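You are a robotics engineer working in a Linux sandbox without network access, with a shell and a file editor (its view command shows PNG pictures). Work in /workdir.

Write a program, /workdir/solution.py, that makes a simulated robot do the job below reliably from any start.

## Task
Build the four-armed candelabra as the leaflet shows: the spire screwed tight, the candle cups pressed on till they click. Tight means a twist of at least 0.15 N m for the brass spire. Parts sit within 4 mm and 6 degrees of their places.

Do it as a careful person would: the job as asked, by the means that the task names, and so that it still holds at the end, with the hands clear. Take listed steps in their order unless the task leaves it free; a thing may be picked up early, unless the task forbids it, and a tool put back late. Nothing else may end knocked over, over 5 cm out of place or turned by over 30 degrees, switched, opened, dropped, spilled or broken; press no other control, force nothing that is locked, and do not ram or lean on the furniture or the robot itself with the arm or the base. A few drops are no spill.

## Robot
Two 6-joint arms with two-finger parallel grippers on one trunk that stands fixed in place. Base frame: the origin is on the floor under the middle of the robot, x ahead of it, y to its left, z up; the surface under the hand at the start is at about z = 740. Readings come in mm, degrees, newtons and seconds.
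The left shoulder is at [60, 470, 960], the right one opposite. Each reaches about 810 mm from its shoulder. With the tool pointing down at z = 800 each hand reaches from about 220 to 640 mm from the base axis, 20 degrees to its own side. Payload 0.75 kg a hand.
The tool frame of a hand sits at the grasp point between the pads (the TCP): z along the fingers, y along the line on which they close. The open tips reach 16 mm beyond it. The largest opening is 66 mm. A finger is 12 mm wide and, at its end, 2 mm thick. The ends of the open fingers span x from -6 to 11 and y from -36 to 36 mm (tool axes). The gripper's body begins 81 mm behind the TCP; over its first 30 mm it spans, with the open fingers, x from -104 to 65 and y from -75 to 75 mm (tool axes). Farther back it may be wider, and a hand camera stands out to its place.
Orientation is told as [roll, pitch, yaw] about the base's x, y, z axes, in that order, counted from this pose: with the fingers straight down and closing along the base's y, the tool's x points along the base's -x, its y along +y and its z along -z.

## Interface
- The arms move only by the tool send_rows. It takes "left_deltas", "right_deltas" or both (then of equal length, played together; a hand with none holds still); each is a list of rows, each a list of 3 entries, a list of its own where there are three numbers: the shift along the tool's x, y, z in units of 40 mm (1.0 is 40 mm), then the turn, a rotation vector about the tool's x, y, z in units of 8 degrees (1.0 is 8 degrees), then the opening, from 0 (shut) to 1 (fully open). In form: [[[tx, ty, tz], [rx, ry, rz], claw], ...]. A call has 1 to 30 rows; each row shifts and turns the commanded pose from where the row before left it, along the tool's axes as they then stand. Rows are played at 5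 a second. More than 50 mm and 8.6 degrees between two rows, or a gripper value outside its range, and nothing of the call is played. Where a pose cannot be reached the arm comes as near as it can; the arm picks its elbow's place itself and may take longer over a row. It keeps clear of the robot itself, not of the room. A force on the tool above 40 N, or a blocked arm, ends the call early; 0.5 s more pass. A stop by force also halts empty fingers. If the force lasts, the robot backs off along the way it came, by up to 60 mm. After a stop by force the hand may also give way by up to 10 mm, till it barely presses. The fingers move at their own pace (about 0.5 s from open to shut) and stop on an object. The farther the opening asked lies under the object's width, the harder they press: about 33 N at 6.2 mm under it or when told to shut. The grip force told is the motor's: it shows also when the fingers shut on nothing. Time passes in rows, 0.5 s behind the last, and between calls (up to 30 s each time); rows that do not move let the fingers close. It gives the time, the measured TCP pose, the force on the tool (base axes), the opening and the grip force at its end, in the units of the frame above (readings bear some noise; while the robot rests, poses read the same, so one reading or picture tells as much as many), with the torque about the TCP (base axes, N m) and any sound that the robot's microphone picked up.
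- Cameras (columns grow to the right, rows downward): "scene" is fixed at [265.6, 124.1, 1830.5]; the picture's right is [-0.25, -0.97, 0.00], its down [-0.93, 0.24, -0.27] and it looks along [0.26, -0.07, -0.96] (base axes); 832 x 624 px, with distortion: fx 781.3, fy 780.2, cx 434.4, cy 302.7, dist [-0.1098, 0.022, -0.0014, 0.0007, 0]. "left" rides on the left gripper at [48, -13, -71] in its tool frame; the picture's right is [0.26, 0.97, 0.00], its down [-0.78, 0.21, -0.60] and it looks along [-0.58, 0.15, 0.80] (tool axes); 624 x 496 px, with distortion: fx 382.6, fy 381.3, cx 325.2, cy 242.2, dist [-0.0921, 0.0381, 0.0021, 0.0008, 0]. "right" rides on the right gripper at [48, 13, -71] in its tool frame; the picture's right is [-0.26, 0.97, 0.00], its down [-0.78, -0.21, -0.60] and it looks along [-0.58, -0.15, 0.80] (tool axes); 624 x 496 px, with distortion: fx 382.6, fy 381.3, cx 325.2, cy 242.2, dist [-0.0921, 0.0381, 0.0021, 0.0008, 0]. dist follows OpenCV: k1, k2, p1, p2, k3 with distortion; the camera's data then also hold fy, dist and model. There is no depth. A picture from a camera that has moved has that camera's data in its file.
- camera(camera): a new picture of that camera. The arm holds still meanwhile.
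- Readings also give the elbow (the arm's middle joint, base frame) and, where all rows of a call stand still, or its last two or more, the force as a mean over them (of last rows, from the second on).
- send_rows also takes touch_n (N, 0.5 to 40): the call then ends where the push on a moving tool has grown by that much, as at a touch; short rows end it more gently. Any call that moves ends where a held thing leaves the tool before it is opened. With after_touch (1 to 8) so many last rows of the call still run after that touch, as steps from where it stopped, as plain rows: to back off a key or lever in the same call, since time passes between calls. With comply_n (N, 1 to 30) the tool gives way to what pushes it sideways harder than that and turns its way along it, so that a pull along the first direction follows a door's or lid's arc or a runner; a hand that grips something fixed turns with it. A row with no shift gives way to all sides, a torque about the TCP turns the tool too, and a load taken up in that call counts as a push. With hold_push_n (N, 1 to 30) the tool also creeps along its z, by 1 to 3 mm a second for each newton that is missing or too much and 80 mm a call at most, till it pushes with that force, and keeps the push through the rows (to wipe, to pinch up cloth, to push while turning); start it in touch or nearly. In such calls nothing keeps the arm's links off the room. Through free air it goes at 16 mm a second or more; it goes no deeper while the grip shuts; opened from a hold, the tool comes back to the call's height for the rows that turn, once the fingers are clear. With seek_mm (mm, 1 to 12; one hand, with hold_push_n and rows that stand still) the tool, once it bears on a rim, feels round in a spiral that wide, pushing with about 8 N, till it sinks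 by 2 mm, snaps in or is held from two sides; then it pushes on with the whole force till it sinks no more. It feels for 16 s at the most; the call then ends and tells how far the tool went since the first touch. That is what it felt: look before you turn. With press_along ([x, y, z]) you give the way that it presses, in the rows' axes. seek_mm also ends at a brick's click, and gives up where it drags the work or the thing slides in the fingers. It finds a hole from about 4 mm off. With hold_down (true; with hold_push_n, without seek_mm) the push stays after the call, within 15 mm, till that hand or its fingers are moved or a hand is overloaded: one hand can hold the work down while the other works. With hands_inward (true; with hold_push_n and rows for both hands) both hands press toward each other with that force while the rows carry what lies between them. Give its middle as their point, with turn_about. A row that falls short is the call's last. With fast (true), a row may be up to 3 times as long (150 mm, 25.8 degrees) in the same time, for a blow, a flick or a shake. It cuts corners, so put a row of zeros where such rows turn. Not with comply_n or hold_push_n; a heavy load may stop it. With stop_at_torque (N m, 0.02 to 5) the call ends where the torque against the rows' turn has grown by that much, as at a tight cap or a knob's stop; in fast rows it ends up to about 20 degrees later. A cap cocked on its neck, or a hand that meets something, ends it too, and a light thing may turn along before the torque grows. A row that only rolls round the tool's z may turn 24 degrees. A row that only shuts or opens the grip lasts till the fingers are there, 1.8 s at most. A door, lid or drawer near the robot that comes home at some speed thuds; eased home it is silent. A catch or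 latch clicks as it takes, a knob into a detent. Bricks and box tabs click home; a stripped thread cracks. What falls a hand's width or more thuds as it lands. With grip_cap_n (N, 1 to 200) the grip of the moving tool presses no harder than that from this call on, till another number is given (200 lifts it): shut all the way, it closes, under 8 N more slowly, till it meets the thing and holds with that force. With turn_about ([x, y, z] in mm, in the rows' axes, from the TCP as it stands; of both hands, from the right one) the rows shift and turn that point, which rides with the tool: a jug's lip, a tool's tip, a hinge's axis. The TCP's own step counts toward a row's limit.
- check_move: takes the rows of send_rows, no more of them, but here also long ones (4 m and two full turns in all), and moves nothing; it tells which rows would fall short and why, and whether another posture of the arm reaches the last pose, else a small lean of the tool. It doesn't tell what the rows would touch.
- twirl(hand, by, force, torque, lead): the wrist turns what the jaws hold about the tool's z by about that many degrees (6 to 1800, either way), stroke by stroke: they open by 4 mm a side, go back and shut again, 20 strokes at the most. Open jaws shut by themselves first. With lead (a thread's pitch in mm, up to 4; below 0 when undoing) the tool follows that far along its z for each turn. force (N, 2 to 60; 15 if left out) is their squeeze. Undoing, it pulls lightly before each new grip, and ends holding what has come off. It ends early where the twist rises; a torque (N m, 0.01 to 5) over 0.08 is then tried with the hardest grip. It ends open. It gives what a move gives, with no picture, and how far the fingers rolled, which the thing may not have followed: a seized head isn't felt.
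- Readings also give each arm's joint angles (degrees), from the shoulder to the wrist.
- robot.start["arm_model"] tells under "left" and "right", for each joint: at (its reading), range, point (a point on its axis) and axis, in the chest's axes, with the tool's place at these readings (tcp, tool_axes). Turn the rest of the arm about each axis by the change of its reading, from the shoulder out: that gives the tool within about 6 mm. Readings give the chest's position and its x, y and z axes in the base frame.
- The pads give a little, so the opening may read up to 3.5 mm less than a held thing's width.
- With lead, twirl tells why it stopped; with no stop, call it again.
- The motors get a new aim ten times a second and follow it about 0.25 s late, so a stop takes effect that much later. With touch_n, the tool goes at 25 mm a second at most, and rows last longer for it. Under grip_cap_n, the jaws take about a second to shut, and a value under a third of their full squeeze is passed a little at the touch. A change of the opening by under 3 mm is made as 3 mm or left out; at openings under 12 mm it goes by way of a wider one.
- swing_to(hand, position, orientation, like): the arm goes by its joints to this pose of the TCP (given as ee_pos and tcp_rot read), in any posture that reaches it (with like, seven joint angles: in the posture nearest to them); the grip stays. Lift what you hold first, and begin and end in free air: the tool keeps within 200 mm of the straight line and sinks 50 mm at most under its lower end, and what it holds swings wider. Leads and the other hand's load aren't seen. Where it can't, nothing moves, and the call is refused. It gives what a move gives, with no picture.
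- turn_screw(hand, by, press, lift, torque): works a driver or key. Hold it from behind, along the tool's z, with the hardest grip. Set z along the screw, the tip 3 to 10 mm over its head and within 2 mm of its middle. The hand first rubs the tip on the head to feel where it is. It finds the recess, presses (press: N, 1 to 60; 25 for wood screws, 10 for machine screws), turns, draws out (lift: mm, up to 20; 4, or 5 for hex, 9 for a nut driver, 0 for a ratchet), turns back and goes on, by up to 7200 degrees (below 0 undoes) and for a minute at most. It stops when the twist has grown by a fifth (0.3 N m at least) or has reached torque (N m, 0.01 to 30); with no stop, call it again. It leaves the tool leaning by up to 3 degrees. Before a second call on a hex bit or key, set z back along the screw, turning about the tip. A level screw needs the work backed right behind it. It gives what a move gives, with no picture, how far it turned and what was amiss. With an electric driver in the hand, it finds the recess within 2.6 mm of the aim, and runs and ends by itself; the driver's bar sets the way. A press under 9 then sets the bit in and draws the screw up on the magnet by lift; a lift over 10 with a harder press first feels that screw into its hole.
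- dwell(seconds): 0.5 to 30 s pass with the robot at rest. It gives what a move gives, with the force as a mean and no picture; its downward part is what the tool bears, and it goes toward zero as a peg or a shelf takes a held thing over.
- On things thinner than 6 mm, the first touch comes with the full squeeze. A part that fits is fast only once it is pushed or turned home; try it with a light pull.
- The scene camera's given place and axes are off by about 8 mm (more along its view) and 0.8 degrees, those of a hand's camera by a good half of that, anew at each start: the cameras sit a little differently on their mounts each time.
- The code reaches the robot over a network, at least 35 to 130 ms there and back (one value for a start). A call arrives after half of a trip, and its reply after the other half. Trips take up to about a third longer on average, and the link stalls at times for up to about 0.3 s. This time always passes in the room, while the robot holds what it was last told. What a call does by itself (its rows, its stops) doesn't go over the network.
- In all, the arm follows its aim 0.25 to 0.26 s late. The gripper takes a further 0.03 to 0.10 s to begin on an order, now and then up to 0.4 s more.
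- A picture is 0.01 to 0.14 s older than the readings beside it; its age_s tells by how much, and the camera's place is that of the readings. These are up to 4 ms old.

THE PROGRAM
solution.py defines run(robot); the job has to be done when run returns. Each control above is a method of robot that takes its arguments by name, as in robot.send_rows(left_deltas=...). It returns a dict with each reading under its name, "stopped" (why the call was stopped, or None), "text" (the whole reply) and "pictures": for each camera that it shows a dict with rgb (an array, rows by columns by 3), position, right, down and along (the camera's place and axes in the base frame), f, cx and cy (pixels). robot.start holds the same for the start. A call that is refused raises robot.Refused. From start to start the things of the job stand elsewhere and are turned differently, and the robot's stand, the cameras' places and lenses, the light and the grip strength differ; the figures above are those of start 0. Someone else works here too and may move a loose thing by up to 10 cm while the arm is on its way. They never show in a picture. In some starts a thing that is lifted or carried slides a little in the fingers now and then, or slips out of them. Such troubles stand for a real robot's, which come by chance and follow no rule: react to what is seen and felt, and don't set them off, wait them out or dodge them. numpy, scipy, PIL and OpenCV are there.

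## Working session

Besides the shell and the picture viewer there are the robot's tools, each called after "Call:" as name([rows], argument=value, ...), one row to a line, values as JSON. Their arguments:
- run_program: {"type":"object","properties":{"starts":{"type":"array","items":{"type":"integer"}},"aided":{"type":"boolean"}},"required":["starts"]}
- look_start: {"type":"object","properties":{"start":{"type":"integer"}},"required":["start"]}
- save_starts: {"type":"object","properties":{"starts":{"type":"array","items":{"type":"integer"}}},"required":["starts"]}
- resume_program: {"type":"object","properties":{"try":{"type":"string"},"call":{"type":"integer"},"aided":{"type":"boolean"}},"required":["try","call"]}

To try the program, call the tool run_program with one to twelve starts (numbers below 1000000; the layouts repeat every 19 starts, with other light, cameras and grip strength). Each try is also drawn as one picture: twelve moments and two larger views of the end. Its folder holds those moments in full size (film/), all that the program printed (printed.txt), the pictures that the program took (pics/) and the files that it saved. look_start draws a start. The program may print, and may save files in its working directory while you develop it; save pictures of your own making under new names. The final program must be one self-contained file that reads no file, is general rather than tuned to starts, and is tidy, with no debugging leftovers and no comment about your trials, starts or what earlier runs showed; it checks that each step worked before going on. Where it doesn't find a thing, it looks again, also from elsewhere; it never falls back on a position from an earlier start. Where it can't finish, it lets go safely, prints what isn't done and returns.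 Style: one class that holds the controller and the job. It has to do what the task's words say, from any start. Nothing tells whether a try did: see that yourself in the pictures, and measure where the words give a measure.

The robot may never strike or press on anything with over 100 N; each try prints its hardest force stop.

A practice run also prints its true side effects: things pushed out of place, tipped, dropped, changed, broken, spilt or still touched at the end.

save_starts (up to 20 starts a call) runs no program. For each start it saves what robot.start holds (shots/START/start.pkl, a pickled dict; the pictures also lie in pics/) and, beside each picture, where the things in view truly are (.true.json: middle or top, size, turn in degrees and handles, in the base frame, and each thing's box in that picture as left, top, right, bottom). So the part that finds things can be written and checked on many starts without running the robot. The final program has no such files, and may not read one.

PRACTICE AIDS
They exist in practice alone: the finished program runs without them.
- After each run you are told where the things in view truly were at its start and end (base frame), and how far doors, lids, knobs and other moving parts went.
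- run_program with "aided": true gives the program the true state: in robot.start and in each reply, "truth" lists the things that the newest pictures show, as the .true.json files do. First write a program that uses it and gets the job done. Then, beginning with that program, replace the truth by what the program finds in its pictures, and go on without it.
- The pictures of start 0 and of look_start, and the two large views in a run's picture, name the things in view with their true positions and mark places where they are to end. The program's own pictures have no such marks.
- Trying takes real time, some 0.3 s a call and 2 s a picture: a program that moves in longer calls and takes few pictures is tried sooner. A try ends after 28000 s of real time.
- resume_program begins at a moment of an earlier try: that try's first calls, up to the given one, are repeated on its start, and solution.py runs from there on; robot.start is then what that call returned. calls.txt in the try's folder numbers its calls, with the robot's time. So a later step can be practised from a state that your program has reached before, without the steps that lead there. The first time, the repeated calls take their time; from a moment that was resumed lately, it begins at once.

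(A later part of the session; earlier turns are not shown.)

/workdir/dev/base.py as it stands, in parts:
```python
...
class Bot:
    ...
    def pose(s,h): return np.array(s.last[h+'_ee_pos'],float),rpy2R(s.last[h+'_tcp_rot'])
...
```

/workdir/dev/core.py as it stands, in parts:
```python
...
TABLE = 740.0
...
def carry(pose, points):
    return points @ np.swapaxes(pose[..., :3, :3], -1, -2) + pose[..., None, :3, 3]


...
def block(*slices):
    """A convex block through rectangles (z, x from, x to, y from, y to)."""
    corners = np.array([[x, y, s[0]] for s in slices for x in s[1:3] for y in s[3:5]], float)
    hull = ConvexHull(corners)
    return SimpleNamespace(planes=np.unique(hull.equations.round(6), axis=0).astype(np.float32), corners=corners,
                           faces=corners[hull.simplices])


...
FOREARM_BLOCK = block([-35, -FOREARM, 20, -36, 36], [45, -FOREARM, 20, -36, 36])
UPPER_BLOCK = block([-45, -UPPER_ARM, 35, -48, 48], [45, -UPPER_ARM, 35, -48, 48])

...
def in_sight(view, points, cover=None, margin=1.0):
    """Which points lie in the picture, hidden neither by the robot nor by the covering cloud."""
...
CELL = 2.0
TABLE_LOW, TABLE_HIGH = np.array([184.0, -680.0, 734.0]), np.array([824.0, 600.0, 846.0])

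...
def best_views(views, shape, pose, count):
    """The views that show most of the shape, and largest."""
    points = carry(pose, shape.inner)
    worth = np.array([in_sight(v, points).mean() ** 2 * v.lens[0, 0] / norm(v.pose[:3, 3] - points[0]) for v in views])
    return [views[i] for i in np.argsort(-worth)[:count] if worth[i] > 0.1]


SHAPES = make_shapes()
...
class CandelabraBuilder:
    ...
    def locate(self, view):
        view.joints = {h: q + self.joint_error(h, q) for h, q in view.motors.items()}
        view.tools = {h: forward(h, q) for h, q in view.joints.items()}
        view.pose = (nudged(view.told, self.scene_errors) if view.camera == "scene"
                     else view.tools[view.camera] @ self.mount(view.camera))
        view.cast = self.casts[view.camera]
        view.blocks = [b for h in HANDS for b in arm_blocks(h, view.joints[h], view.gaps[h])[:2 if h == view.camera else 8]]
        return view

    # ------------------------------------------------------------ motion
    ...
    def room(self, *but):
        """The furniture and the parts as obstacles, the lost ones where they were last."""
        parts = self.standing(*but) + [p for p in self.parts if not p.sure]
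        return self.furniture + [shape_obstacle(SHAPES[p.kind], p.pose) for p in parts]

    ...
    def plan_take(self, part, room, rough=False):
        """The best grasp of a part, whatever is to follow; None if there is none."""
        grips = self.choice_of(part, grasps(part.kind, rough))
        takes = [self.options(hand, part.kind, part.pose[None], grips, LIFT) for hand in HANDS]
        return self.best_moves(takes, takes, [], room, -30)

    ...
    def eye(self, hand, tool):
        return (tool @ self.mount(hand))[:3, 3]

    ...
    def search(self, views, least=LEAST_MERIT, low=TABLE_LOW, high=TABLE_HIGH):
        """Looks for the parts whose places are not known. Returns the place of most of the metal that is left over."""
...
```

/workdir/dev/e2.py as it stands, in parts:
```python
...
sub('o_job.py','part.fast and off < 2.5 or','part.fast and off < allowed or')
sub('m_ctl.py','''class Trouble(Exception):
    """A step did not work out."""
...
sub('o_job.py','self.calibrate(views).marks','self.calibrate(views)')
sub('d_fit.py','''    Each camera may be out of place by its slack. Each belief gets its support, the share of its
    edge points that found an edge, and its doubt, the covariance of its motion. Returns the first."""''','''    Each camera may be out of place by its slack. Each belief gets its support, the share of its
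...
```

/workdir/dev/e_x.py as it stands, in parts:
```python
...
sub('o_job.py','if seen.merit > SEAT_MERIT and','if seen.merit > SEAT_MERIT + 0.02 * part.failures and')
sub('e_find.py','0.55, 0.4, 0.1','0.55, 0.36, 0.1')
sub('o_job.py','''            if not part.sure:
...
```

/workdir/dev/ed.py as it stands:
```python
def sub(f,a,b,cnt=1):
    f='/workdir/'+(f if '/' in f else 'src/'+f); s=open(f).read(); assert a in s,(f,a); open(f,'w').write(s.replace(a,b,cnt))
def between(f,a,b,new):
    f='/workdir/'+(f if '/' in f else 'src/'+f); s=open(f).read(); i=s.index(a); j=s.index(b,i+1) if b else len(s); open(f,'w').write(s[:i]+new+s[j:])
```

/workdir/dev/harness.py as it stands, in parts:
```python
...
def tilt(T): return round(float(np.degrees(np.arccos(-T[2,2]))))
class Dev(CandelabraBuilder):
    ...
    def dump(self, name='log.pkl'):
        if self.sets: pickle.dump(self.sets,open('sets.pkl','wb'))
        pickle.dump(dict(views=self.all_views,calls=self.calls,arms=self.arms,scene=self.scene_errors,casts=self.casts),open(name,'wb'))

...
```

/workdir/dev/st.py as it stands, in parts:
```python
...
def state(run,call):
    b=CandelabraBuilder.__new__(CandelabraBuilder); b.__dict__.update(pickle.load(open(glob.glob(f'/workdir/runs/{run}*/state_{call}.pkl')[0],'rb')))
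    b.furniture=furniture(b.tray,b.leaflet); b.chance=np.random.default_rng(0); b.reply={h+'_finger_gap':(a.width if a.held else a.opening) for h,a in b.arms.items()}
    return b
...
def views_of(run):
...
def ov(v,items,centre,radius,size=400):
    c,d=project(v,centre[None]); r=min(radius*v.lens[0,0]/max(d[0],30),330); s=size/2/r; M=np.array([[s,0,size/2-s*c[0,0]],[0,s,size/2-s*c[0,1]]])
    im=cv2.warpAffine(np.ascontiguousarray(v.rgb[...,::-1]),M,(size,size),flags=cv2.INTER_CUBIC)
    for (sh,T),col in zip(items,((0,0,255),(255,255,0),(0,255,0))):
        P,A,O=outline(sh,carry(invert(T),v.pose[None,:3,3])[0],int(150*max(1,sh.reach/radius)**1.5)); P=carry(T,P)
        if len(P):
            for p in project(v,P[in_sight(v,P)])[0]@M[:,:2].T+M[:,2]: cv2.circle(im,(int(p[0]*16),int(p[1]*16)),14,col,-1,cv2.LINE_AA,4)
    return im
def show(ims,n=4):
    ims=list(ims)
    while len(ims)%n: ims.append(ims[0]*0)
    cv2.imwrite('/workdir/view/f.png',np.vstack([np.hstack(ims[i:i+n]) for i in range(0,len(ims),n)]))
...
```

Call:
run_program(starts=[207,208,209,210,211,212,213,214,215,216], aided=true)

```text
start 207: the program ran to its end; ended at 2849 s after 1506 calls; force stops 0; side effects: none; picture: runs/041_start207/film.png
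truly, at the start (base frame, mm): candelabra foot middle [382.0, -43.0, 842.0], turned -139.0 degrees; baluster stem middle [488.0, 105.0, 785.0], turned 108.0 degrees; four-way hub middle [629.0, 318.0, 772.0], turned 92.0 degrees; copper knop middle [604.0, 25.0, 769.0], turned 129.0 degrees; scroll arm middle [479.0, 336.0, 757.0], turned -122.0 degrees; drip pan middle [441.0, -205.0, 765.0], turned -91.0 degrees; scroll arm middle [562.0, 295.0, 760.0], turned 98.0 degrees; drip pan middle [440.0, -295.0, 765.0], turned -91.0 degrees; scroll arm middle [431.0, 213.0, 759.0], turned 31.0 degrees; drip pan middle [526.0, -206.0, 765.0], turned -91.0 degrees; scroll arm middle [478.0, 160.0, 794.0], turned 179.0 degrees; drip pan middle [525.0, -295.0, 765.0], turned -91.0 degrees; brass spire middle [577.0, 181.0, 762.0], turned 60.0 degrees; candle cup middle [595.0, -85.0, 765.0], turned -72.0 degrees; candle cup middle [549.0, -1.0, 765.0], turned 95.0 degrees; candle cup middle [658.0, -303.0, 757.0], turned -9.0 degrees
truly, at the end (base frame, mm): candelabra foot middle [330.0, 14.0, 833.0], turned -177.0 degrees; baluster stem middle [330.0, 14.0, 807.0], turned 146.0 degrees; four-way hub middle [330.0, 14.0, 860.0], turned 1.0 degrees; copper knop middle [330.0, 14.0, 897.0], turned 46.0 degrees; scroll arm middle [264.0, 13.0, 875.0], turned -179.0 degrees; drip pan middle [229.0, 13.0, 893.0], turned 158.0 degrees; scroll arm middle [396.0, 15.0, 875.0], turned 1.0 degrees; drip pan middle [331.0, -87.0, 893.0], turned -143.0 degrees; scroll arm middle [329.0, 80.0, 875.0], turned 91.0 degrees; drip pan middle [328.0, 115.0, 893.0], turned 18.0 degrees; scroll arm middle [331.0, -52.0, 875.0], turned -89.0 degrees; drip pan middle [432.0, 15.0, 893.0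], turned 25.0 degrees; brass spire middle [330.0, 14.0, 943.0], turned 60.0 degrees; candle cup middle [332.0, -89.0, 917.0], turned -19.0 degrees; candle cup middle [328.0, 116.0, 917.0], turned -109.0 degrees; candle cup middle [432.0, 15.0, 917.0], turned -77.0 degrees
The candelabra is built.

start 208: the program ran to its end; ended at 2372 s after 1076 calls; force stops 0; side effects: none; picture: runs/041_start208/film.png
truly, at the start (base frame, mm): candelabra foot middle [438.0, -92.0, 845.0], turned -153.0 degrees; baluster stem middle [594.0, 323.0, 773.0], turned 6.0 degrees; four-way hub middle [659.0, 219.0, 770.0], turned 176.0 degrees; copper knop middle [558.0, 96.0, 769.0], turned -15.0 degrees; scroll arm middle [487.0, 345.0, 748.0], turned -166.0 degrees; drip pan middle [451.0, -244.0, 765.0], turned -90.0 degrees; scroll arm middle [445.0, 47.0, 760.0], turned 137.0 degrees; drip pan middle [451.0, -334.0, 765.0], turned -90.0 degrees; scroll arm middle [483.0, 171.0, 794.0], turned 180.0 degrees; drip pan middle [536.0, -244.0, 765.0], turned -90.0 degrees; scroll arm middle [574.0, 198.0, 760.0], turned 106.0 degrees; drip pan middle [536.0, -334.0, 765.0], turned -90.0 degrees; brass spire middle [596.0, 33.0, 763.0], turned -140.0 degrees; candle cup middle [601.0, -170.0, 765.0], turned -47.0 degrees; candle cup middle [669.0, -213.0, 753.0], turned 65.0 degrees; candle cup middle [663.0, -314.0, 759.0], turned 15.0 degrees
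truly, at the end (base frame, mm): candelabra foot middle [319.0, 9.0, 833.0], turned 173.0 degrees; baluster stem middle [319.0, 9.0, 807.0], turned -44.0 degrees; four-way hub middle [319.0, 9.0, 860.0], turned 81.0 degrees; copper knop middle [319.0, 9.0, 897.0], turned -44.0 degrees; scroll arm middle [204.0, 66.0, 748.0], turned 22.0 degrees; drip pan middle [451.0, -244.0, 765.0], turned -90.0 degrees; scroll arm middle [211.0, -3.0, 750.0], turned 150.0 degrees; drip pan middle [451.0, -334.0, 765.0], turned -90.0 degrees; scroll arm middle [309.0, -57.0, 875.0], turned -99.0 degrees; drip pan middle [536.0, -244.0, 765.0], turned -90.0 degrees; scroll arm middle [384.0, -1.0, 875.0], turned -9.0 degrees; drip pan middle [536.0, -334.0, 765.0], turned -90.0 degrees; brass spire middle [319.0, 9.0, 943.0], turned -142.0 degrees; candle cup middle [601.0, -170.0, 765.0], turned -47.0 degrees; candle cup middle [669.0, -213.0, 753.0], turned 69.0 degrees; candle cup middle [663.0, -314.0, 759.0], turned 18.0 degrees

start 209: the program ran to its end; ended at 1795 s after 841 calls; force stops 0; side effects: none; picture: runs/041_start209/film.png
truly, at the start (base frame, mm): candelabra foot middle [481.0, 10.0, 845.0], turned -88.0 degrees; baluster stem middle [566.0, 341.0, 785.0], turned -148.0 degrees; four-way hub middle [595.0, 248.0, 772.0], turned -43.0 degrees; copper knop middle [617.0, -91.0, 769.0], turned 166.0 degrees; scroll arm middle [409.0, 401.0, 754.0], turned -75.0 degrees; drip pan middle [451.0, -181.0, 765.0], turned -88.0 degrees; scroll arm middle [427.0, 113.0, 756.0], turned 178.0 degrees; drip pan middle [453.0, -271.0, 765.0], turned -88.0 degrees; scroll arm middle [431.0, 351.0, 761.0], turned 100.0 degrees; drip pan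 middle [536.0, -179.0, 765.0], turned -88.0 degrees; scroll arm middle [394.0, 266.0, 756.0], turned -106.0 degrees; drip pan middle [538.0, -269.0, 765.0], turned -88.0 degrees; brass spire middle [563.0, 116.0, 762.0], turned 52.0 degrees; candle cup middle [541.0, -111.0, 765.0], turned -99.0 degrees; candle cup middle [616.0, -187.0, 771.0], turned -88.0 degrees; candle cup middle [474.0, -96.0, 765.0], turned -173.0 degrees
truly, at the end (base frame, mm): candelabra foot middle [312.0, 9.0, 833.0], turned -93.0 degrees; baluster stem middle [312.0, 9.0, 807.0], turned 180.0 degrees; four-way hub middle [312.0, 9.0, 860.0], turned -94.0 degrees; copper knop middle [312.0, 9.0, 897.0], turned -154.0 degrees; scroll arm middle [246.0, 13.0, 875.0], turned 177.0 degrees; drip pan middle [451.0, -181.0, 765.0], turned -88.0 degrees; scroll arm middle [308.0, -57.0, 875.0], turned -94.0 degrees; drip pan middle [453.0, -271.0, 765.0], turned -88.0 degrees; scroll arm middle [207.0, 42.0, 748.0], turned 13.0 degrees; drip pan middle [536.0, -179.0, 765.0], turned -88.0 degrees; scroll arm middle [378.0, 5.0, 875.0], turned -4.0 degrees; drip pan middle [538.0, -269.0, 765.0], turned -88.0 degrees; brass spire middle [312.0, 9.0, 943.0], turned 58.0 degrees; candle cup middle [541.0, -111.0, 765.0], turned -99.0 degrees; candle cup middle [616.0, -187.0, 771.0], turned -88.0 degrees; candle cup middle [474.0, -96.0, 765.0], turned -172.0 degrees

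start 210: the program ran to its end; ended at 2631 s after 1203 calls; force stops 0; side effects: none; picture: runs/041_start210/film.png
truly, at the start (base frame, mm): candelabra foot middle [490.0, 21.0, 845.0], turned 89.0 degrees; baluster stem middle [617.0, 425.0, 760.0], turned -170.0 degrees; four-way hub middle [609.0, 244.0, 772.0], turned -46.0 degrees; copper knop middle [567.0, -93.0, 769.0], turned 164.0 degrees; scroll arm middle [439.0, 373.0, 754.0], turned -31.0 degrees; drip pan middle [446.0, -178.0, 765.0], turned -91.0 degrees; scroll arm middle [434.0, 222.0, 760.0], turned -124.0 degrees; drip pan middle [445.0, -268.0, 765.0], turned -91.0 degrees; scroll arm middle [444.0, 149.0, 760.0], turned -162.0 degrees; drip pan middle [531.0, -180.0, 765.0], turned -91.0 degrees; scroll arm middle [485.0, 186.0, 794.0], turned 179.0 degrees; drip pan middle [529.0, -270.0, 765.0], turned -91.0 degrees; brass spire middle [614.0, -28.0, 763.0], turned -16.0 degrees; candle cup middle [602.0, -210.0, 765.0], turned 123.0 degrees; candle cup middle [630.0, 54.0, 765.0], turned -156.0 degrees; candle cup middle [423.0, -119.0, 765.0], turned -36.0 degrees
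truly, at the end (base frame, mm):

start 211: the program ran to its end; ended at 1909 s after 1020 calls; force stops 0; side effects: none; picture: runs/041_start211/film.png
truly, at the start (base frame, mm): candelabra foot middle [520.0, -41.0, 845.0], turned -79.0 degrees; baluster stem middle [633.0, 353.0, 785.0], turned -41.0 degrees; four-way hub middle [464.0, 363.0, 771.0], turned 174.0 degrees; copper knop middle [552.0, 150.0, 769.0], turned -176.0 degrees; scroll arm middle [402.0, 159.0, 757.0], turned 98.0 degrees; drip pan middle [454.0, -194.0, 765.0], turned -89.0 degrees; scroll arm middle [628.0, 219.0, 758.0], turned 153.0 degrees; drip pan middle [456.0, -284.0, 765.0], turned -89.0 degrees; scroll arm middle [480.0, 221.0, 794.0], turned -179.0 degrees; drip pan middle [539.0, -193.0, 765.0], turned -89.0 degrees; scroll arm middle [508.0, 92.0, 760.0], turned 113.0 degrees; drip pan middle [541.0, -283.0, 765.0], turned -89.0 degrees; brass spire middle [558.0, 104.0, 762.0], turned 127.0 degrees; candle cup middle [630.0, -39.0, 765.0], turned 122.0 degrees; candle cup middle [641.0, 36.0, 765.0], turned 156.0 degrees; candle cup middle [595.0, -332.0, 765.0], turned 53.0 degrees
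truly, at the end (base frame, mm): candelabra foot middle [331.0, 3.0, 833.0], turned -92.0 degrees; baluster stem middle [331.0, 2.0, 807.0], turned -90.0 degrees; four-way hub middle [331.0, 3.0, 860.0], turned 87.0 degrees; copper knop middle [331.0, 3.0, 897.0], turned 121.0 degrees; scroll arm middle [265.0, 5.0, 875.0], turned 177.0 degrees; drip pan middle [229.0, 8.0, 893.0], turned -177.0 degrees; scroll arm middle [397.0, 0.0, 875.0], turned -3.0 degrees; drip pan middle [326.0, -99.0, 893.0], turned -143.0 degrees; scroll arm middle [328.0, -63.0, 875.0], turned -93.0 degrees; drip pan middle [335.0, 104.0, 893.0], turned -140.0 degrees; scroll arm middle [334.0, 69.0, 875.0], turned 87.0 degrees; drip pan middle [433.0, -1.0, 893.0], turned -37.0 degrees; brass spire middle [331.0, 3.0, 943.0], turned -23.0 degrees; candle cup middle [335.0, 103.0, 918.0], turned -65.0 degrees; candle cup middle [433.0, -2.0, 917.0], turned 61.0 degrees; candle cup middle [230.0, 7.0, 917.0], turned -97.0 degrees
The candelabra is built.

start 212: the program ran to its end; ended at 2616 s after 1367 calls; force stops 0; side effects: none; picture: runs/041_start212/film.png
truly, at the start (base frame, mm): candelabra foot middle [481.0, -72.0, 845.0], turned 119.0 degrees; baluster stem middle [484.0, 359.0, 773.0], turned 86.0 degrees; four-way hub middle [623.0, 227.0, 772.0], turned 99.0 degrees; copper knop middle [549.0, 145.0, 769.0], turned -1.0 degrees; scroll arm middle [466.0, 308.0, 794.0], turned -178.0 degrees; drip pan middle [450.0, -208.0, 765.0], turned -88.0 degrees; scroll arm middle [588.0, 330.0, 760.0], turned 19.0 degrees; drip pan middle [453.0, -298.0, 765.0], turned -88.0 degrees; scroll arm middle [389.0, 224.0, 757.0], turned 98.0 degrees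; drip pan middle [535.0, -205.0, 765.0], turned -88.0 degrees; scroll arm middle [390.0, 71.0, 755.0], turned -5.0 degrees; drip pan middle [538.0, -295.0, 765.0], turned -88.0 degrees; brass spire middle [536.0, 60.0, 762.0], turned 100.0 degrees; candle cup middle [676.0, -138.0, 752.0], turned 5.0 degrees; candle cup middle [640.0, -55.0, 765.0], turned 175.0 degrees; candle cup middle [626.0, -313.0, 765.0], turned 11.0 degrees
truly, at the end (base frame, mm): candelabra foot middle [317.0, 5.0, 833.0], turned 88.0 degrees; baluster stem middle [317.0, 4.0, 807.0], turned 54.0 degrees; four-way hub middle [317.0, 5.0, 860.0], turned 87.0 degrees; copper knop middle [316.0, 4.0, 897.0], turned -54.0 degrees; scroll arm middle [383.0, 1.0, 875.0], turned -3.0 degrees; drip pan middle [216.0, 11.0, 893.0], turned 120.0 degrees; scroll arm middle [251.0, 9.0, 875.0], turned 177.0 degrees; drip pan middle [312.0, -97.0, 893.0], turned 170.0 degrees; scroll arm middle [321.0, 71.0, 875.0], turned 87.0 degrees; drip pan middle [322.0, 106.0, 893.0], turned 18.0 degrees; scroll arm middle [313.0, -61.0, 875.0], turned -93.0 degrees; drip pan middle [418.0, -1.0, 893.0], turned -158.0 degrees; brass spire middle [317.0, 5.0, 943.0], turned 87.0 degrees; candle cup middle [311.0, -97.0, 917.0], turned -168.0 degrees; candle cup middle [419.0, -1.0, 917.0], turned -93.0 degrees; candle cup middle [323.0, 107.0, 917.0], turned -95.0 degrees
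The candelabra is built.

start 213: the program ran to its end; ended at 2672 s after 1385 calls; force stops 0; side effects: none; picture: runs/041_start213/film.png
truly, at the start (base frame, mm): candelabra foot middle [389.0, 35.0, 842.0], turned 48.0 degrees; baluster stem middle [611.0, 316.0, 785.0], turned -90.0 degrees; four-way hub middle [606.0, 231.0, 772.0], turned -45.0 degrees; copper knop middle [599.0, 139.0, 769.0], turned 81.0 degrees; scroll arm middle [477.0, 429.0, 748.0], turned -24.0 degrees; drip pan middle [451.0, -194.0, 765.0], turned -90.0 degrees; scroll arm middle [483.0, 271.0, 794.0], turned -180.0 degrees; drip pan middle [451.0, -284.0, 765.0], turned -90.0 degrees; scroll arm middle [483.0, 221.0, 794.0], turned -180.0 degrees; drip pan middle [536.0, -194.0, 765.0], turned -90.0 degrees; scroll arm middle [403.0, -129.0, 755.0], turned 34.0 degrees; drip pan middle [536.0, -284.0, 765.0], turned -90.0 degrees; brass spire middle [570.0, 59.0, 762.0], turned -9.0 degrees; candle cup middle [621.0, 23.0, 765.0], turned 9.0 degrees; candle cup middle [561.0, -18.0, 765.0], turned 51.0 degrees; candle cup middle [660.0, -256.0, 759.0], turned 47.0 degrees
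truly, at the end (base frame, mm): candelabra foot middle [328.0, 18.0, 833.0], turned 88.0 degrees; baluster stem middle [328.0, 18.0, 807.0], turned -49.0 degrees; four-way hub middle [328.0, 18.0, 860.0], turned -95.0 degrees; copper knop middle [328.0, 18.0, 897.0], turned -56.0 degrees; scroll arm middle [262.0, 23.0, 875.0], turned 175.0 degrees; drip pan middle [227.0, 27.0, 893.0], turned -122.0 degrees; scroll arm middle [334.0, 84.0, 875.0], turned 85.0 degrees; drip pan middle [320.0, -83.0, 893.0], turned -164.0 degrees; scroll arm middle [394.0, 12.0, 875.0], turned -5.0 degrees; drip pan middle [337.0, 119.0, 893.0], turned -141.0 degrees; scroll arm middle [323.0, -48.0, 875.0], turned -95.0 degrees; drip pan middle [429.0, 9.0, 893.0], turned 14.0 degrees; brass spire middle [328.0, 18.0, 943.0], turned -155.0 degrees; candle cup middle [430.0, 9.0, 917.0], turned 51.0 degrees; candle cup middle [337.0, 120.0, 917.0], turned 67.0 degrees; candle cup middle [320.0, -84.0, 917.0], turned -67.0 degrees
The candelabra is built.

start 214: the program ran to its end; ended at 1889 s after 945 calls; force stops 0; side effects: none; picture: runs/041_start214/film.png
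truly, at the start (base frame, mm): candelabra foot middle [412.0, -12.0, 845.0], turned -39.0 degrees; baluster stem middle [575.0, 352.0, 785.0], turned 42.0 degrees; four-way hub middle [606.0, 231.0, 772.0], turned -45.0 degrees; copper knop middle [550.0, 124.0, 769.0], turned 3.0 degrees; scroll arm middle [492.0, 336.0, 760.0], turned -134.0 degrees; drip pan middle [451.0, -194.0, 765.0], turned -90.0 degrees; scroll arm middle [483.0, 271.0, 794.0], turned 180.0 degrees; drip pan middle [451.0, -284.0, 765.0], turned -90.0 degrees; scroll arm middle [483.0, 221.0, 794.0], turned 180.0 degrees; drip pan middle [536.0, -194.0, 765.0], turned -90.0 degrees; scroll arm middle [435.0, 172.0, 758.0], turned 21.0 degrees; drip pan middle [536.0, -284.0, 765.0], turned -90.0 degrees; brass spire middle [668.0, 85.0, 753.0], turned -55.0 degrees; candle cup middle [611.0, -70.0, 765.0], turned -24.0 degrees; candle cup middle [687.0, -190.0, 753.0], turned -131.0 degrees; candle cup middle [662.0, -298.0, 759.0], turned 27.0 degrees
truly, at the end (base frame, mm): candelabra foot middle [323.0, 21.0, 833.0], turned 1.0 degrees; baluster stem middle [323.0, 21.0, 807.0], turned 14.0 degrees; four-way hub middle [323.0, 21.0, 860.0], turned -87.0 degrees; copper knop middle [323.0, 21.0, 897.0], turned 35.0 degrees; scroll arm middle [492.0, 337.0, 760.0], turned -134.0 degrees; drip pan middle [451.0, -194.0, 765.0], turned -90.0 degrees; scroll arm middle [483.0, 271.0, 794.0], turned 180.0 degrees; drip pan middle [451.0, -284.0, 765.0], turned -90.0 degrees; scroll arm middle [483.0, 221.0, 794.0], turned 180.0 degrees; drip pan middle [536.0, -194.0, 765.0], turned -90.0 degrees; scroll arm middle [323.0, 287.0, 748.0], turned -44.0 degrees; drip pan middle [536.0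, -284.0, 765.0], turned -90.0 degrees; brass spire middle [323.0, 21.0, 943.0], turned -47.0 degrees; candle cup middle [611.0, -70.0, 765.0], turned -24.0 degrees; candle cup middle [687.0, -190.0, 753.0], turned -131.0 degrees; candle cup middle [662.0, -298.0, 759.0], turned 28.0 degrees

start 215: the program ran to its end; ended at 2349 s after 1199 calls; force stops 0; side effects: none; picture: runs/041_start215/film.png
truly, at the start (base frame, mm): candelabra foot middle [424.0, 62.0, 845.0], turned 153.0 degrees; baluster stem middle [515.0, 433.0, 758.0], turned 178.0 degrees; four-way hub middle [606.0, 231.0, 772.0], turned -45.0 degrees; copper knop middle [546.0, -13.0, 769.0], turned 136.0 degrees; scroll arm middle [439.0, 333.0, 760.0], turned 172.0 degrees; drip pan middle [451.0, -194.0, 765.0], turned -90.0 degrees; scroll arm middle [483.0, 271.0, 794.0], turned 180.0 degrees; drip pan middle [451.0, -284.0, 765.0], turned -90.0 degrees; scroll arm middle [454.0, 193.0, 760.0], turned 165.0 degrees; drip pan middle [536.0, -194.0, 765.0], turned -90.0 degrees; scroll arm middle [630.0, 330.0, 756.0], turned 93.0 degrees; drip pan middle [536.0, -284.0, 765.0], turned -90.0 degrees; brass spire middle [627.0, 38.0, 763.0], turned 166.0 degrees; candle cup middle [624.0, -26.0, 765.0], turned 53.0 degrees; candle cup middle [616.0, -204.0, 771.0], turned -90.0 degrees; candle cup middle [687.0, -287.0, 753.0], turned -31.0 degrees
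truly, at the end (base frame, mm): candelabra foot middle [332.0, 14.0, 833.0], turned 178.0 degrees; baluster stem middle [332.0, 13.0, 807.0], turned 5.0 degrees; four-way hub middle [332.0, 14.0, 860.0], turned -91.0 degrees; copper knop middle [333.0, 13.0, 897.0], turned -138.0 degrees; scroll arm middle [333.0, 80.0, 875.0], turned 89.0 degrees; drip pan middle [433.0, 12.0, 893.0], turned -100.0 degrees; scroll arm middle [331.0, -52.0, 875.0], turned -91.0 degrees; drip pan middle [231.0, 16.0, 893.0], turned -134.0 degrees; scroll arm middle [266.0, 15.0, 875.0], turned 179.0 degrees; drip pan middle [331.0, -88.0, 893.0], turned -42.0 degrees; scroll arm middle [398.0, 12.0, 875.0], turned -1.0 degrees; drip pan middle [334.0, 115.0, 893.0], turned -147.0 degrees; brass spire middle [332.0, 14.0, 943.0], turned -124.0 degrees; candle cup middle [330.0, -89.0, 917.0], turned -88.0 degrees; candle cup middle [435.0, 10.0, 918.0], turned -72.0 degrees; candle cup middle [334.0, 116.0, 917.0], turned -159.0 degrees
The candelabra is built.

start 216: the program ran to its end; ended at 2393 s after 1207 calls; force stops 0; side effects: none; picture: runs/041_start216/film.png
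truly, at the start (base frame, mm): candelabra foot middle [507.0, -108.0, 845.0], turned 171.0 degrees; baluster stem middle [441.0, 325.0, 773.0], turned -162.0 degrees; four-way hub middle [606.0, 181.0, 772.0], turned -45.0 degrees; copper knop middle [540.0, 77.0, 769.0], turned -91.0 degrees; scroll arm middle [507.0, 269.0, 781.0], turned 79.0 degrees; drip pan middle [451.0, -244.0, 765.0], turned -90.0 degrees; scroll arm middle [614.0, 312.0, 757.0], turned 72.0 degrees; drip pan middle [451.0, -334.0, 765.0], turned -90.0 degrees; scroll arm middle [483.0, 54.0, 760.0], turned 160.0 degrees; drip pan middle [536.0, -244.0, 765.0], turned -90.0 degrees; scroll arm middle [402.0, 128.0, 755.0], turned -12.0 degrees; drip pan middle [536.0, -334.0, 765.0], turned -90.0 degrees; brass spire middle [613.0, -97.0, 763.0], turned 74.0 degrees; candle cup middle [613.0, 21.0, 765.0], turned 146.0 degrees; candle cup middle [596.0, -311.0, 765.0], turned 114.0 degrees; candle cup middle [573.0, -428.0, 758.0], turned -104.0 degrees
truly, at the end (base frame, mm): candelabra foot middle [329.0, 0.0, 833.0], turned 170.0 degrees; baluster stem middle [328.0, -1.0, 807.0], turned 160.0 degrees; four-way hub middle [329.0, -1.0, 860.0], turned -100.0 degrees; copper knop middle [328.0, 0.0, 897.0], turned -45.0 degrees; scroll arm middle [264.0, 12.0, 875.0], turned 170.0 degrees; drip pan middle [228.0, 18.0, 893.0], turned -132.0 degrees; scroll arm middle [394.0, -13.0, 875.0], turned -10.0 degrees; drip pan middle [310.0, -100.0, 893.0], turned -155.0 degrees; scroll arm middle [316.0, -65.0, 875.0], turned -101.0 degrees; drip pan middle [347.0, 100.0, 893.0], turned 8.0 degrees; scroll arm middle [341.0, 64.0, 875.0], turned 80.0 degrees; drip pan middle [428.0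, -19.0, 893.0], turned -151.0 degrees; brass spire middle [329.0, 0.0, 943.0], turned 146.0 degrees; candle cup middle [309.0, -101.0, 917.0], turned 35.0 degrees; candle cup middle [429.0, -19.0, 917.0], turned -4.0 degrees; candle cup middle [229.0, 17.0, 918.0], turned -74.0 degrees
The candelabra is built.
```

```bash
cd /workdir; for s in 208 209 210 214; do echo "== $s"; grep -E "DROP|GIVE UP|TROUBLE|Traceback|END|STOP.*force|FOUND ON|search|SHOVE|JAM|PROFILE" runs/041_start$s/log.txt | grep -v "slipped out" | cut -c1-140 | head -60; done
```

```text
== 208
[0] PROFILE 0.8
[45] search 19 (0.7,) 28s knop[559  96 790] foot[440 -91 755] cup[ 661 -196  752] cup[ 648 -317  765] spire[621  17 767] arm[466  14 764] st
[144] DROP hub travel [436.  56. 956.] gap 0.0 t=292
[163] search 7 (0.75,) 11s missing {'hub': 1}
[199] search 15 (0.7,) 8s hub[463  67 754] missing {}
[296] DROP spire travel [318. 333. 773.] gap 0.0 t=614
[316] search 7 (0.75,) 4s missing {'spire': 1}
[350] search 15 (0.7,) 6s spire[378 327 753] missing {}
[543] JAM
[548] TROUBLE the arm has jammed | advance advance fetch lift during lift draw lose
[566] search 7 (0.75,) 7s missing {'arm': np.int64(1)}
[600] search 15 (0.7,) 8s arm[522 170 787] missing {}
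[714] search 7 (0.75,) 2s arm[495 311 759] missing {}
[777] DROP arm enter [292.  12. 895.] gap 0.0 t=1591
[797] search 7 (0.75,) 11s missing {'arm': np.int64(1)}
[816] search 7 (0.75,) 10s missing {'arm': np.int64(1)}
[850] search 15 (0.7,) 13s missing {'arm': np.int64(1)}
[868] search 22 (0.62,) 16s missing {'arm': np.int64(1)}
[885] search 29 (0.55,) 17s missing {'arm': np.int64(1)}
[902] search 36 () 17s missing {'arm': np.int64(1)}
[952] DROP arm travel [290.  11. 898.] gap 0.0 t=2047
[970] search 7 (0.75,) 10s missing {'arm': np.int64(2)}
[989] search 7 (0.75,) 11s missing {'arm': np.int64(2)}
[1024] search 15 (0.7,) 14s missing {'arm': np.int64(2)}
[1042] search 22 (0.62,) 16s missing {'arm': np.int64(2)}
[1059] search 29 (0.55,) 19s arm[251 -10 750] missing {'arm': np.int64(1)}
[1076] search 36 () 17s missing {'arm': np.int64(1)}
[1076] TROUBLE no arm can be taken | advance advance fetch free_up
[1076] GIVE UP arm
[1076] END built 7 faults [] t=2759 cpu=508
== 209
[0] PROFILE 0
[45] search 19 (0.7,) 24s knop[619 -95 756] foot[483   7 754] cup[ 618 -190  756] cup[ 654 -345  766] stem[570 337 757] pan[ 539 -272  763] 
[552] DROP arm enter [284.   8. 894.] gap 0.0 t=1081
[572] search 7 (0.75,) 10s missing {'arm': 1}
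[589] search 7 (0.75,) 11s missing {'arm': 1}
[624] search 15 (0.7,) 13s missing {'arm': np.int64(1)}
[642] search 22 (0.62,) 17s missing {'arm': np.int64(1)}
[658] search 29 (0.55,) 18s missing {'arm': np.int64(1)}
[676] search 36 () 21s missing {'arm': np.int64(1)}
[789] search 15 (0.7,) 13s missing {'arm': np.int64(1)}
[806] search 22 (0.62,) 16s missing {'arm': np.int64(1)}
[823] search 29 (0.55,) 17s missing {'arm': np.int64(1)}
[841] search 36 () 18s missing {'arm': np.int64(1)}
[841] GIVE UP arm
[841] END built 8 faults [] t=2297 cpu=392
== 210
[0] PROFILE 0
[45] search 19 (0.7,) 26s knop[569 -98 756] foot[492  17 755] hub[612 240 755] cup[614  48 765] pan[ 530 -274  764] arm[467 242 764] arm[417
[552] DROP arm enter [524. 282. 813.] gap 7.1 t=1078
[575] search 7 (0.75,) 2s arm[526 280 804] missing {}
[733] search 7 (0.75,) 4s pan[274 -74 752] missing {}
[769] TROUBLE no pan can be taken | advance advance fetch free_up
[805] search 15 (0.7,) 6s missing {}
[805] TROUBLE no pan can be taken | advance advance fetch free_up
[839] search 15 (0.7,) 5s missing {}
[839] TROUBLE no pan can be taken | advance advance fetch free_up
[839] GIVE UP pan
[874] search 15 (0.7,) 5s missing {}
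[885] DROP cup travel [343. 246. 896.] gap 0.0 t=1827
[903] search 7 (0.75,) 2s cup[361 202 751] missing {}
[994] DROP cup travel [221.  14. 923.] gap 0.0 t=2041
[1013] FOUND ON SEAT cup [ 1.5 -0.4 10.1][-0.9 -3.8 -0.1]
[1013] search 7 (0.75,) 2s cup[320 -91 910] missing {}
[1019] TROUBLE the cup has not stayed on its seat | advance advance secure lose
[1037] search 7 (0.75,) 4s cup[244 -71 750] missing {}
[1070] TROUBLE no cup can be taken | advance advance fetch free_up
[1106] search 15 (0.7,) 5s missing {}
[1115] TROUBLE the pan was missed by the fingers | advance advance fetch free_up <genexpr> dislodge take take close_on close_on close_on los
[1137] search 7 (0.75,) 1s missing {}
[1172] search 15 (0.7,) 11s missing {'cup': np.int64(1)}
[1190] search 22 (0.62,) 9s cup[226 -91 750] missing {}
[1192] TROUBLE the right arm has no free way | advance advance fetch free_up <genexpr> dislodge take take travel during travel
[1203] TROUBLE the cup was missed by the fingers | advance advance fetch free_up <genexpr> dislodge take take close_on close_on close_on los
[1203] END built 15 faults [] t=3503 cpu=782
== 214
[0] PROFILE 0
[45] search 19 (0.7,) 23s knop[559 115 752] foot[419 -19 752] cup[ 648 -317  761] pan[ 538 -293  760] pan[ 540 -203  760] cup[ 684 -185  748
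[204] SHOVE spire [696.  94. 751.] left [  2.2 140.   -0. ] 62
[254] search 15 (0.7,) 10s arm[341 319 748] spire[678 114 752] missing {}
[265] SHOVE spire [678. 114. 752.] left [  2.2 140.    0.2] 59
[316] search 15 (0.7,) 6s spire[697 193 750] missing {}
[320] TROUBLE the spire is not where it was | advance advance fetch take take refit refit lose
[337] search 7 (0.75,) 4s missing {'spire': 1}
[371] search 15 (0.7,) 6s spire[698 193 750] missing {}
[376] TROUBLE the spire is not where it was | advance advance fetch take take refit refit lose
[394] search 7 (0.75,) 4s missing {'spire': 1}
[427] search 15 (0.7,) 7s spire[698 193 750] missing {}
[770] GIVE UP spire
[809] search 15 (0.7,) 5s missing {}
[809] GIVE UP spire
[844] search 15 (0.7,) 5s missing {}
[877] search 15 (0.7,) 5s missing {}
[877] GIVE UP spire
[910] search 15 (0.7,) 5s missing {}
[945] search 15 (0.7,) 5s missing {}
[945] GIVE UP spire
[945] END built 5 faults [] t=2200 cpu=313
```

```bash
cd /workdir; for s in 207 211 212 213 215 216; do echo "== $s"; grep -E "DROP|GIVE UP|TROUBLE|Traceback|END|STOP.*force|FOUND ON|search|SHOVE|JAM" runs/041_start$s/log.txt | grep -v "slipped out" | tail -n +2 | sed 's/gap.*//; s/missing {}//; s/| advance advance//' | cut -c1-100 | head -40; done
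```

```text
== 207
[142] DROP hub travel [334.   6. 973.] 
[160] search 7 (0.75,) 9s missing {'hub': 1}
[178] search 7 (0.75,) 10s missing {'hub': 1}
[212] search 15 (0.7,) 15s missing {'hub': 1}
[230] search 22 (0.62,) 17s missing {'hub': 1}
[248] search 29 (0.55,) 17s hub[399  -9 786] 
[286] search 7 (0.75,) 7s missing {'hub': 1}
[320] search 15 (0.7,) 7s hub[336 315 742] 
[529] DROP spire slide [326.  12. 919.] 
[694] JAM
[699] TROUBLE the arm has jammed  fetch lift during lift draw lose
[717] search 7 (0.75,) 8s missing {'arm': np.int64(1)}
[751] search 15 (0.7,) 9s arm[521 153 786] 
[887] DROP arm lift [530. 305. 828.] 
[906] search 7 (0.75,) 6s missing {'arm': np.int64(1)}
[941] search 15 (0.7,) 10s arm[531 304 803] 
[1050] DROP arm travel [526. 304. 820.] 
[1065] TROUBLE the right arm was stopped: a row fell short  take_stock take_stock search_near look_a
[1102] search 15 (0.7,) 7s arm[560 273 761] 
[1506] END built 17 faults [] t=3445 cpu=504
== 211
[190] TROUBLE the spire was missed by the fingers  fetch take take close_on close_on close_on lose
[207] search 7 (0.75,) 2s spire[542  71 763] 
[722] DROP pan travel [473. -98. 987.] 
[741] search 7 (0.75,) 3s pan[ 480 -111  749] 
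[792] DROP pan travel [223.   6. 919.] 
[814] FOUND ON SEAT pan [-0.4  1.  -0. ][-0.8  0.5 -0. ]
[814] search 7 (0.75,) 2s pan[225   8 888] 
[832] DROP pan enter [323. -96. 912.] 
[851] FOUND ON SEAT pan [-0.2 -0.3 -0.2][-1.4  0.2  0. ]
[851] search 7 (0.75,) 2s pan[322 -98 886] 
[1020] END built 17 faults [] t=2539 cpu=330
== 212
[209] DROP spire travel [485.  83. 841.] 
[227] search 7 (0.75,) 2s spire[494  84 764] 
[475] JAM
[480] TROUBLE the arm has jammed  fetch lift during lift draw lose
[498] search 7 (0.75,) 6s missing {'arm': 1}
[533] search 15 (0.7,) 9s arm[507 307 788] 
[544] DROP arm travel [406.  78. 866.] 
[562] search 7 (0.75,) 5s arm[416  91 760] 
[658] DROP arm travel [280. 136. 858.] 
[676] search 7 (0.75,) 8s missing {'arm': np.int64(1)}
[711] search 15 (0.7,) 8s arm[195 350 748] 
[759] DROP arm travel [ 318.   -4. 1007.] 
[777] search 7 (0.75,) 10s missing {'arm': 1}
[795] search 7 (0.75,) 10s missing {'arm': 1}
[813] search 7 (0.75,) 5s arm[196 154 746] 
[1282] SHOVE cup [ 670. -124.  749.] right [   4.  -153.9    0.1] 40
[1328] search 15 (0.7,) 7s cup[ 676 -246  749] 
[1367] END built 17 faults [] t=3218 cpu=476
== 213
[72] DROP stem travel [325.  10. 940.] 
[90] search 7 (0.75,) 6s missing {'stem': 1}
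[108] search 7 (0.75,) 9s missing {'stem': 1}
[142] search 15 (0.7,) 7s stem[217 251 758] 
[221] DROP hub slide [328.  13. 912.] 
[240] FOUND ON SEAT hub [ 0.5  0.3 -0. ][-0.  -0.1 -5. ]
[240] search 7 (0.75,) 2s hub[328  15 837] 
[259] DROP knop enter [329.  15. 924.] 
[278] FOUND ON SEAT knop [ 0.3 -0.4  1.1][-0.7 -0.4  0. ]
[278] search 7 (0.75,) 2s knop[328  15 878] 
[546] JAM
[551] TROUBLE the arm has jammed  fetch lift during lift draw lose
[569] search 7 (0.75,) 7s missing {'arm': np.int64(1)}
[603] search 15 (0.7,) 7s arm[520 220 782] 
[677] DROP arm travel [283.  13. 950.] 
[695] search 7 (0.75,) 11s missing {'arm': np.int64(1)}
[713] search 7 (0.75,) 11s missing {'arm': np.int64(1)}
[748] search 15 (0.7,) 15s missing {'arm': np.int64(1)}
[766] search 22 (0.62,) 10s arm[286 242 745] 
[787] DROP arm enter [295.  19. 893.] 
[809] FOUND ON SEAT arm [-0.3  1.4 12.1][ 1.  -3.1  0.1]
[809] search 7 (0.75,) 3s arm[296  21 877] 
[830] TROUBLE the foot is not where it was  secure measure_seat measure_seat follow_work follow_work
[866] search 15 (0.7,) 5s 
[1203] TROUBLE the cup was missed by the fingers  fetch take take close_on close_on close_on lose
[1215] search 4 (0.75,) 1s cup[ 727 -248  744] 
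[1385] END built 17 faults [] t=3141 cpu=449
== 215
[482] DROP arm slide [360.  12. 881.] 
[694] DROP pan travel [333. 119. 920.] 
[713] search 7 (0.75,) 4s pan[464  17 761] 
[728] DROP pan enter [336. 119. 913.] 
[747] FOUND ON SEAT pan [-0.9 -0.3  0.3][ 1.1  1.4 -0. ]
[747] search 7 (0.75,) 2s pan[335 115 888] 
[761] DROP pan lift [ 454. -193.  803.] 
[780] search 7 (0.75,) 2s pan[ 452 -194  759] 
[835] DROP pan enter [232.  15. 912.] 
[854] FOUND ON SEAT pan [-1.2 -0.2 -2.2][ 0.7 -0.1  0. ]
[854] search 7 (0.75,) 2s pan[230  16 888] 
[858] TROUBLE no pan can be taken  fetch free_up
[893] search 15 (0.7,) 5s 
[934] search 7 (0.75,) 1s pan[353 298 740] 
[1054] DROP cup slide [435.  11. 901.] 
[1078] DROP cup travel [ 446. -240.  837.] 
[1100] search 7 (0.75,) 1s cup[ 517 -209  760] 
[1199] END built 17 faults [] t=3075 cpu=447
== 216
[614] DROP arm travel [318. 292. 779.] 
[633] search 7 (0.75,) 2s arm[332 240 746] 
[832] TROUBLE the pan has shifted in the fingers  deliver install put_on enter during enter enter si
[889] DROP pan slide [310. -99. 895.] 
[1016] DROP cup travel [378. 212. 900.] 
[1034] search 7 (0.75,) 2s cup[393 140 747] 
[1043] TROUBLE the cup was missed by the fingers  fetch free_up <genexpr> dislodge take take close_o
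[1061] search 7 (0.75,) 8s missing {'cup': 1}
[1095] search 15 (0.7,) 12s missing {'cup': 1}
[1115] search 22 (0.62,) 8s cup[236 103 747] 
[1117] TROUBLE the left arm has no free way  fetch free_up <genexpr> dislodge take take travel durin
[1207] END built 17 faults [] t=3165 cpu=539
```

```bash
cd /workdir/dev; grep -h TRUTH ../runs/041_start209/log.txt | head -2; grep -h TRUTH ../runs/041_start208/log.txt | tail -1; cat > z18.py <<'EOF'
from st import *
get,keys=views_of('041_start209'); c=np.array([210,40,748.])
ims=[]
for k in [k for k in keys if 552<k<660]:
    v=get(k)
    if in_sight(v,c[None])[0]:
        im=ov(v,[],c,90,270); cv2.putText(im,f'{k} {v.camera}',(4,16),0,.5,(255,255,255),1); ims.append(im)
print(len(ims)); show(ims[:24],6)
EOF
python z18.py
```

```text
[572]   TRUTH arm [([409.0, 400.0, 754.0], -75.0, 82), ([308.0, -57.0, 875.0], -93.0, 1), ([207.0, 42.0, 748.0], 13.0, 82), ([378.0, 5.0, 875.0], -4.0, 1)]
[589]   TRUTH arm [([409.0, 400.0, 754.0], -75.0, 82), ([308.0, -57.0, 875.0], -93.0, 1), ([207.0, 42.0, 748.0], 13.0, 82), ([378.0, 5.0, 875.0], -4.0, 1)]
[1076]   TRUTH arm [([204.0, 66.0, 748.0], 22.0, 82), ([211.0, -3.0, 750.0], 150.0, 98), ([309.0, -57.0, 875.0], -99.0, 1), ([384.0, -1.0, 875.0], -9.0, 1)]
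26
```

View /workdir/view/f.png

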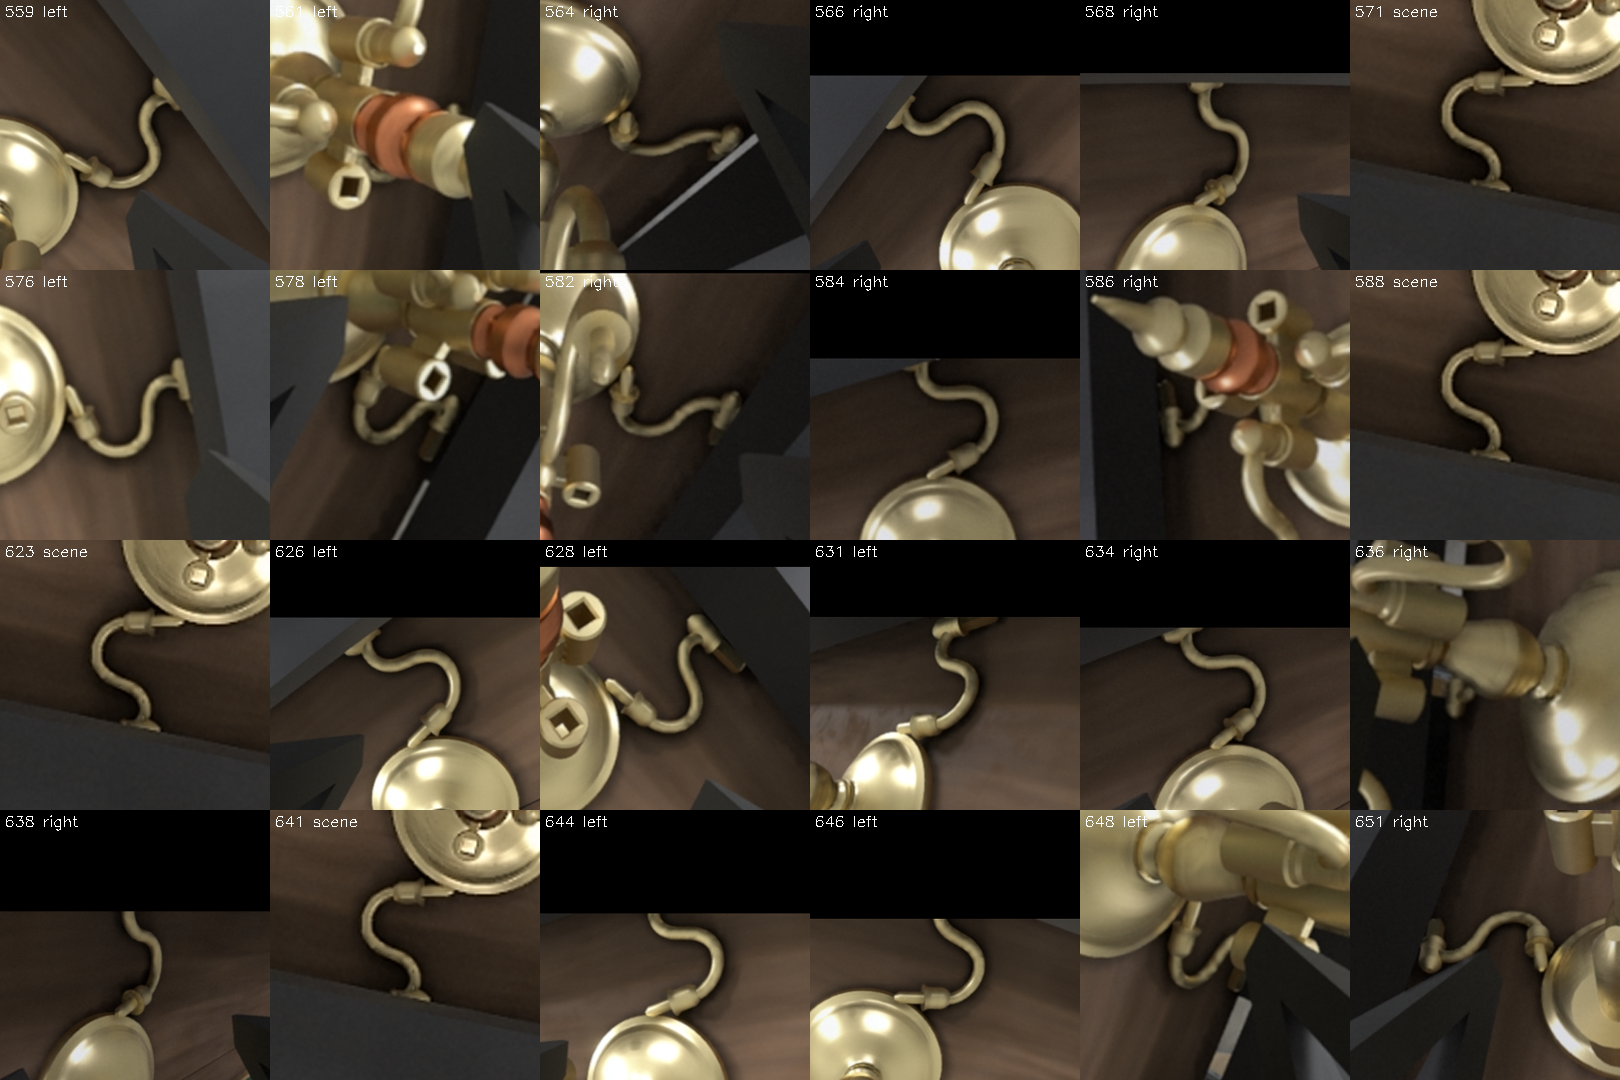

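```bash
cd /workdir/dev; cp -r ../src src_bak5; python - <<'EOF'
from ed import *
sub('e_find.py','np.array([184.0, -680.0, 734.0])','np.array([144.0, -680.0, 734.0])')
sub('d_fit.py','UPPER_BLOCK = block(','LEDGE_BLOCK = block([780, 100, 190, -600, 600], [840, 100, 190, -600, 600])\nUPPER_BLOCK = block(')
sub('m_ctl.py','''[:2 if h == view.camera else 8]]
''','''[:2 if h == view.camera else 8]]
        view.blocks.append((LEDGE_BLOCK, np.eye(4)))
''')
EOF
bash mk.sh; grep -n "blocks" ../src/[a-e]*.py | head -20; cat > z19.py <<'EOF'
from sim import *
run,call,a,z=sys.argv[1],*map(int,sys.argv[2:5])
get,keys=views_of(run); b=state(run,call); b.__class__=Sim; b.log=[]
vs=[get(k) for k in keys if a<k<=z]; lost=[p for p in b.parts if not p.sure]; place=np.r_[lost[0].pose[:2,3],TABLE]; reach=np.array([140,140,200])
import core
fp=core.find_parts
def spy(*a):
    r=fp(*a); print([(p.kind,round(p.merit,2),p.pose[:3,3].round(),180-tilt(p.pose)) for p in r]); return r
core.find_parts=spy
t=time.time(); b.search(vs,0.4,np.maximum(TABLE_LOW,place-reach),np.minimum(TABLE_HIGH,place+reach)); print(len(vs),time.time()-t)
for p in lost:
    if p.sure:
        for rough in (False,True):
            m=b.plan_take(p,b.room(p),rough); print('take',rough,m and (m.hand,m.score,tilt(p.pose@m.grasp),m.grasp[:3,3].round()))
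        sh=SHAPES[p.kind]; show([ov(v,[(sh,p.pose)],carry(p.pose,sh.middle[None])[0],70) for v in best_views(vs,sh,p.pose,4)]); pickle.dump(p.pose,open(f'/tmp/pose_{run}_{call}.pkl','wb'))
EOF
(python z19.py 041_start208 777 777 797 > z19a.txt 2>&1; python z19.py 041_start208 952 952 970 >> z19a.txt 2>&1) & python z19.py 041_start209 552 552 572; wait; cat z19a.txt
```

```text
../src/d_fit.py:31:def hand_blocks(tool, gap):
../src/d_fit.py:35:def arm_blocks(hand, q, gap):
../src/d_fit.py:36:    """The blocks of one arm, each with its pose."""
../src/d_fit.py:39:    return hand_blocks(tool, gap) + [(FOREARM_BLOCK, wrist), (UPPER_BLOCK, upper)]
../src/d_fit.py:42:def behind_blocks(eye, points, blocks, margin):
../src/d_fit.py:43:    """Which points these blocks hide from the eye."""
../src/d_fit.py:45:    for shape, pose in blocks:
../src/d_fit.py:71:        seen[seen] = ~behind_blocks(view.pose[:3, 3], points[seen], view.blocks, margin)
../src/e_find.py:48:    for blocks in in_chunks(lattice(*map(np.arange, counts)) * 4, 3000):
../src/e_find.py:49:        centres = low + (blocks + 1.5) * CELL
../src/e_find.py:53:        cells = (blocks[likely, None] + lattice(*[np.arange(4)] * 3)).reshape(-1, 3)
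[('arm', np.float64(0.71), array([172.,  43., 747.]), 78)]
7 9.822306394577026
take False None
take True None
[('arm', np.float64(0.68), array([170.,  60., 749.]), 81)]
7 8.98095440864563
take False ('left', np.float64(-4.777054154404089), 32, array([78., 10., 11.]))
take True None
[('arm', np.float64(0.62), array([168.,  60., 749.]), 82), ('arm', np.float64(0.57), array([252., -10., 751.]), 99)]
7 9.023326873779297
take False None
take True None
```

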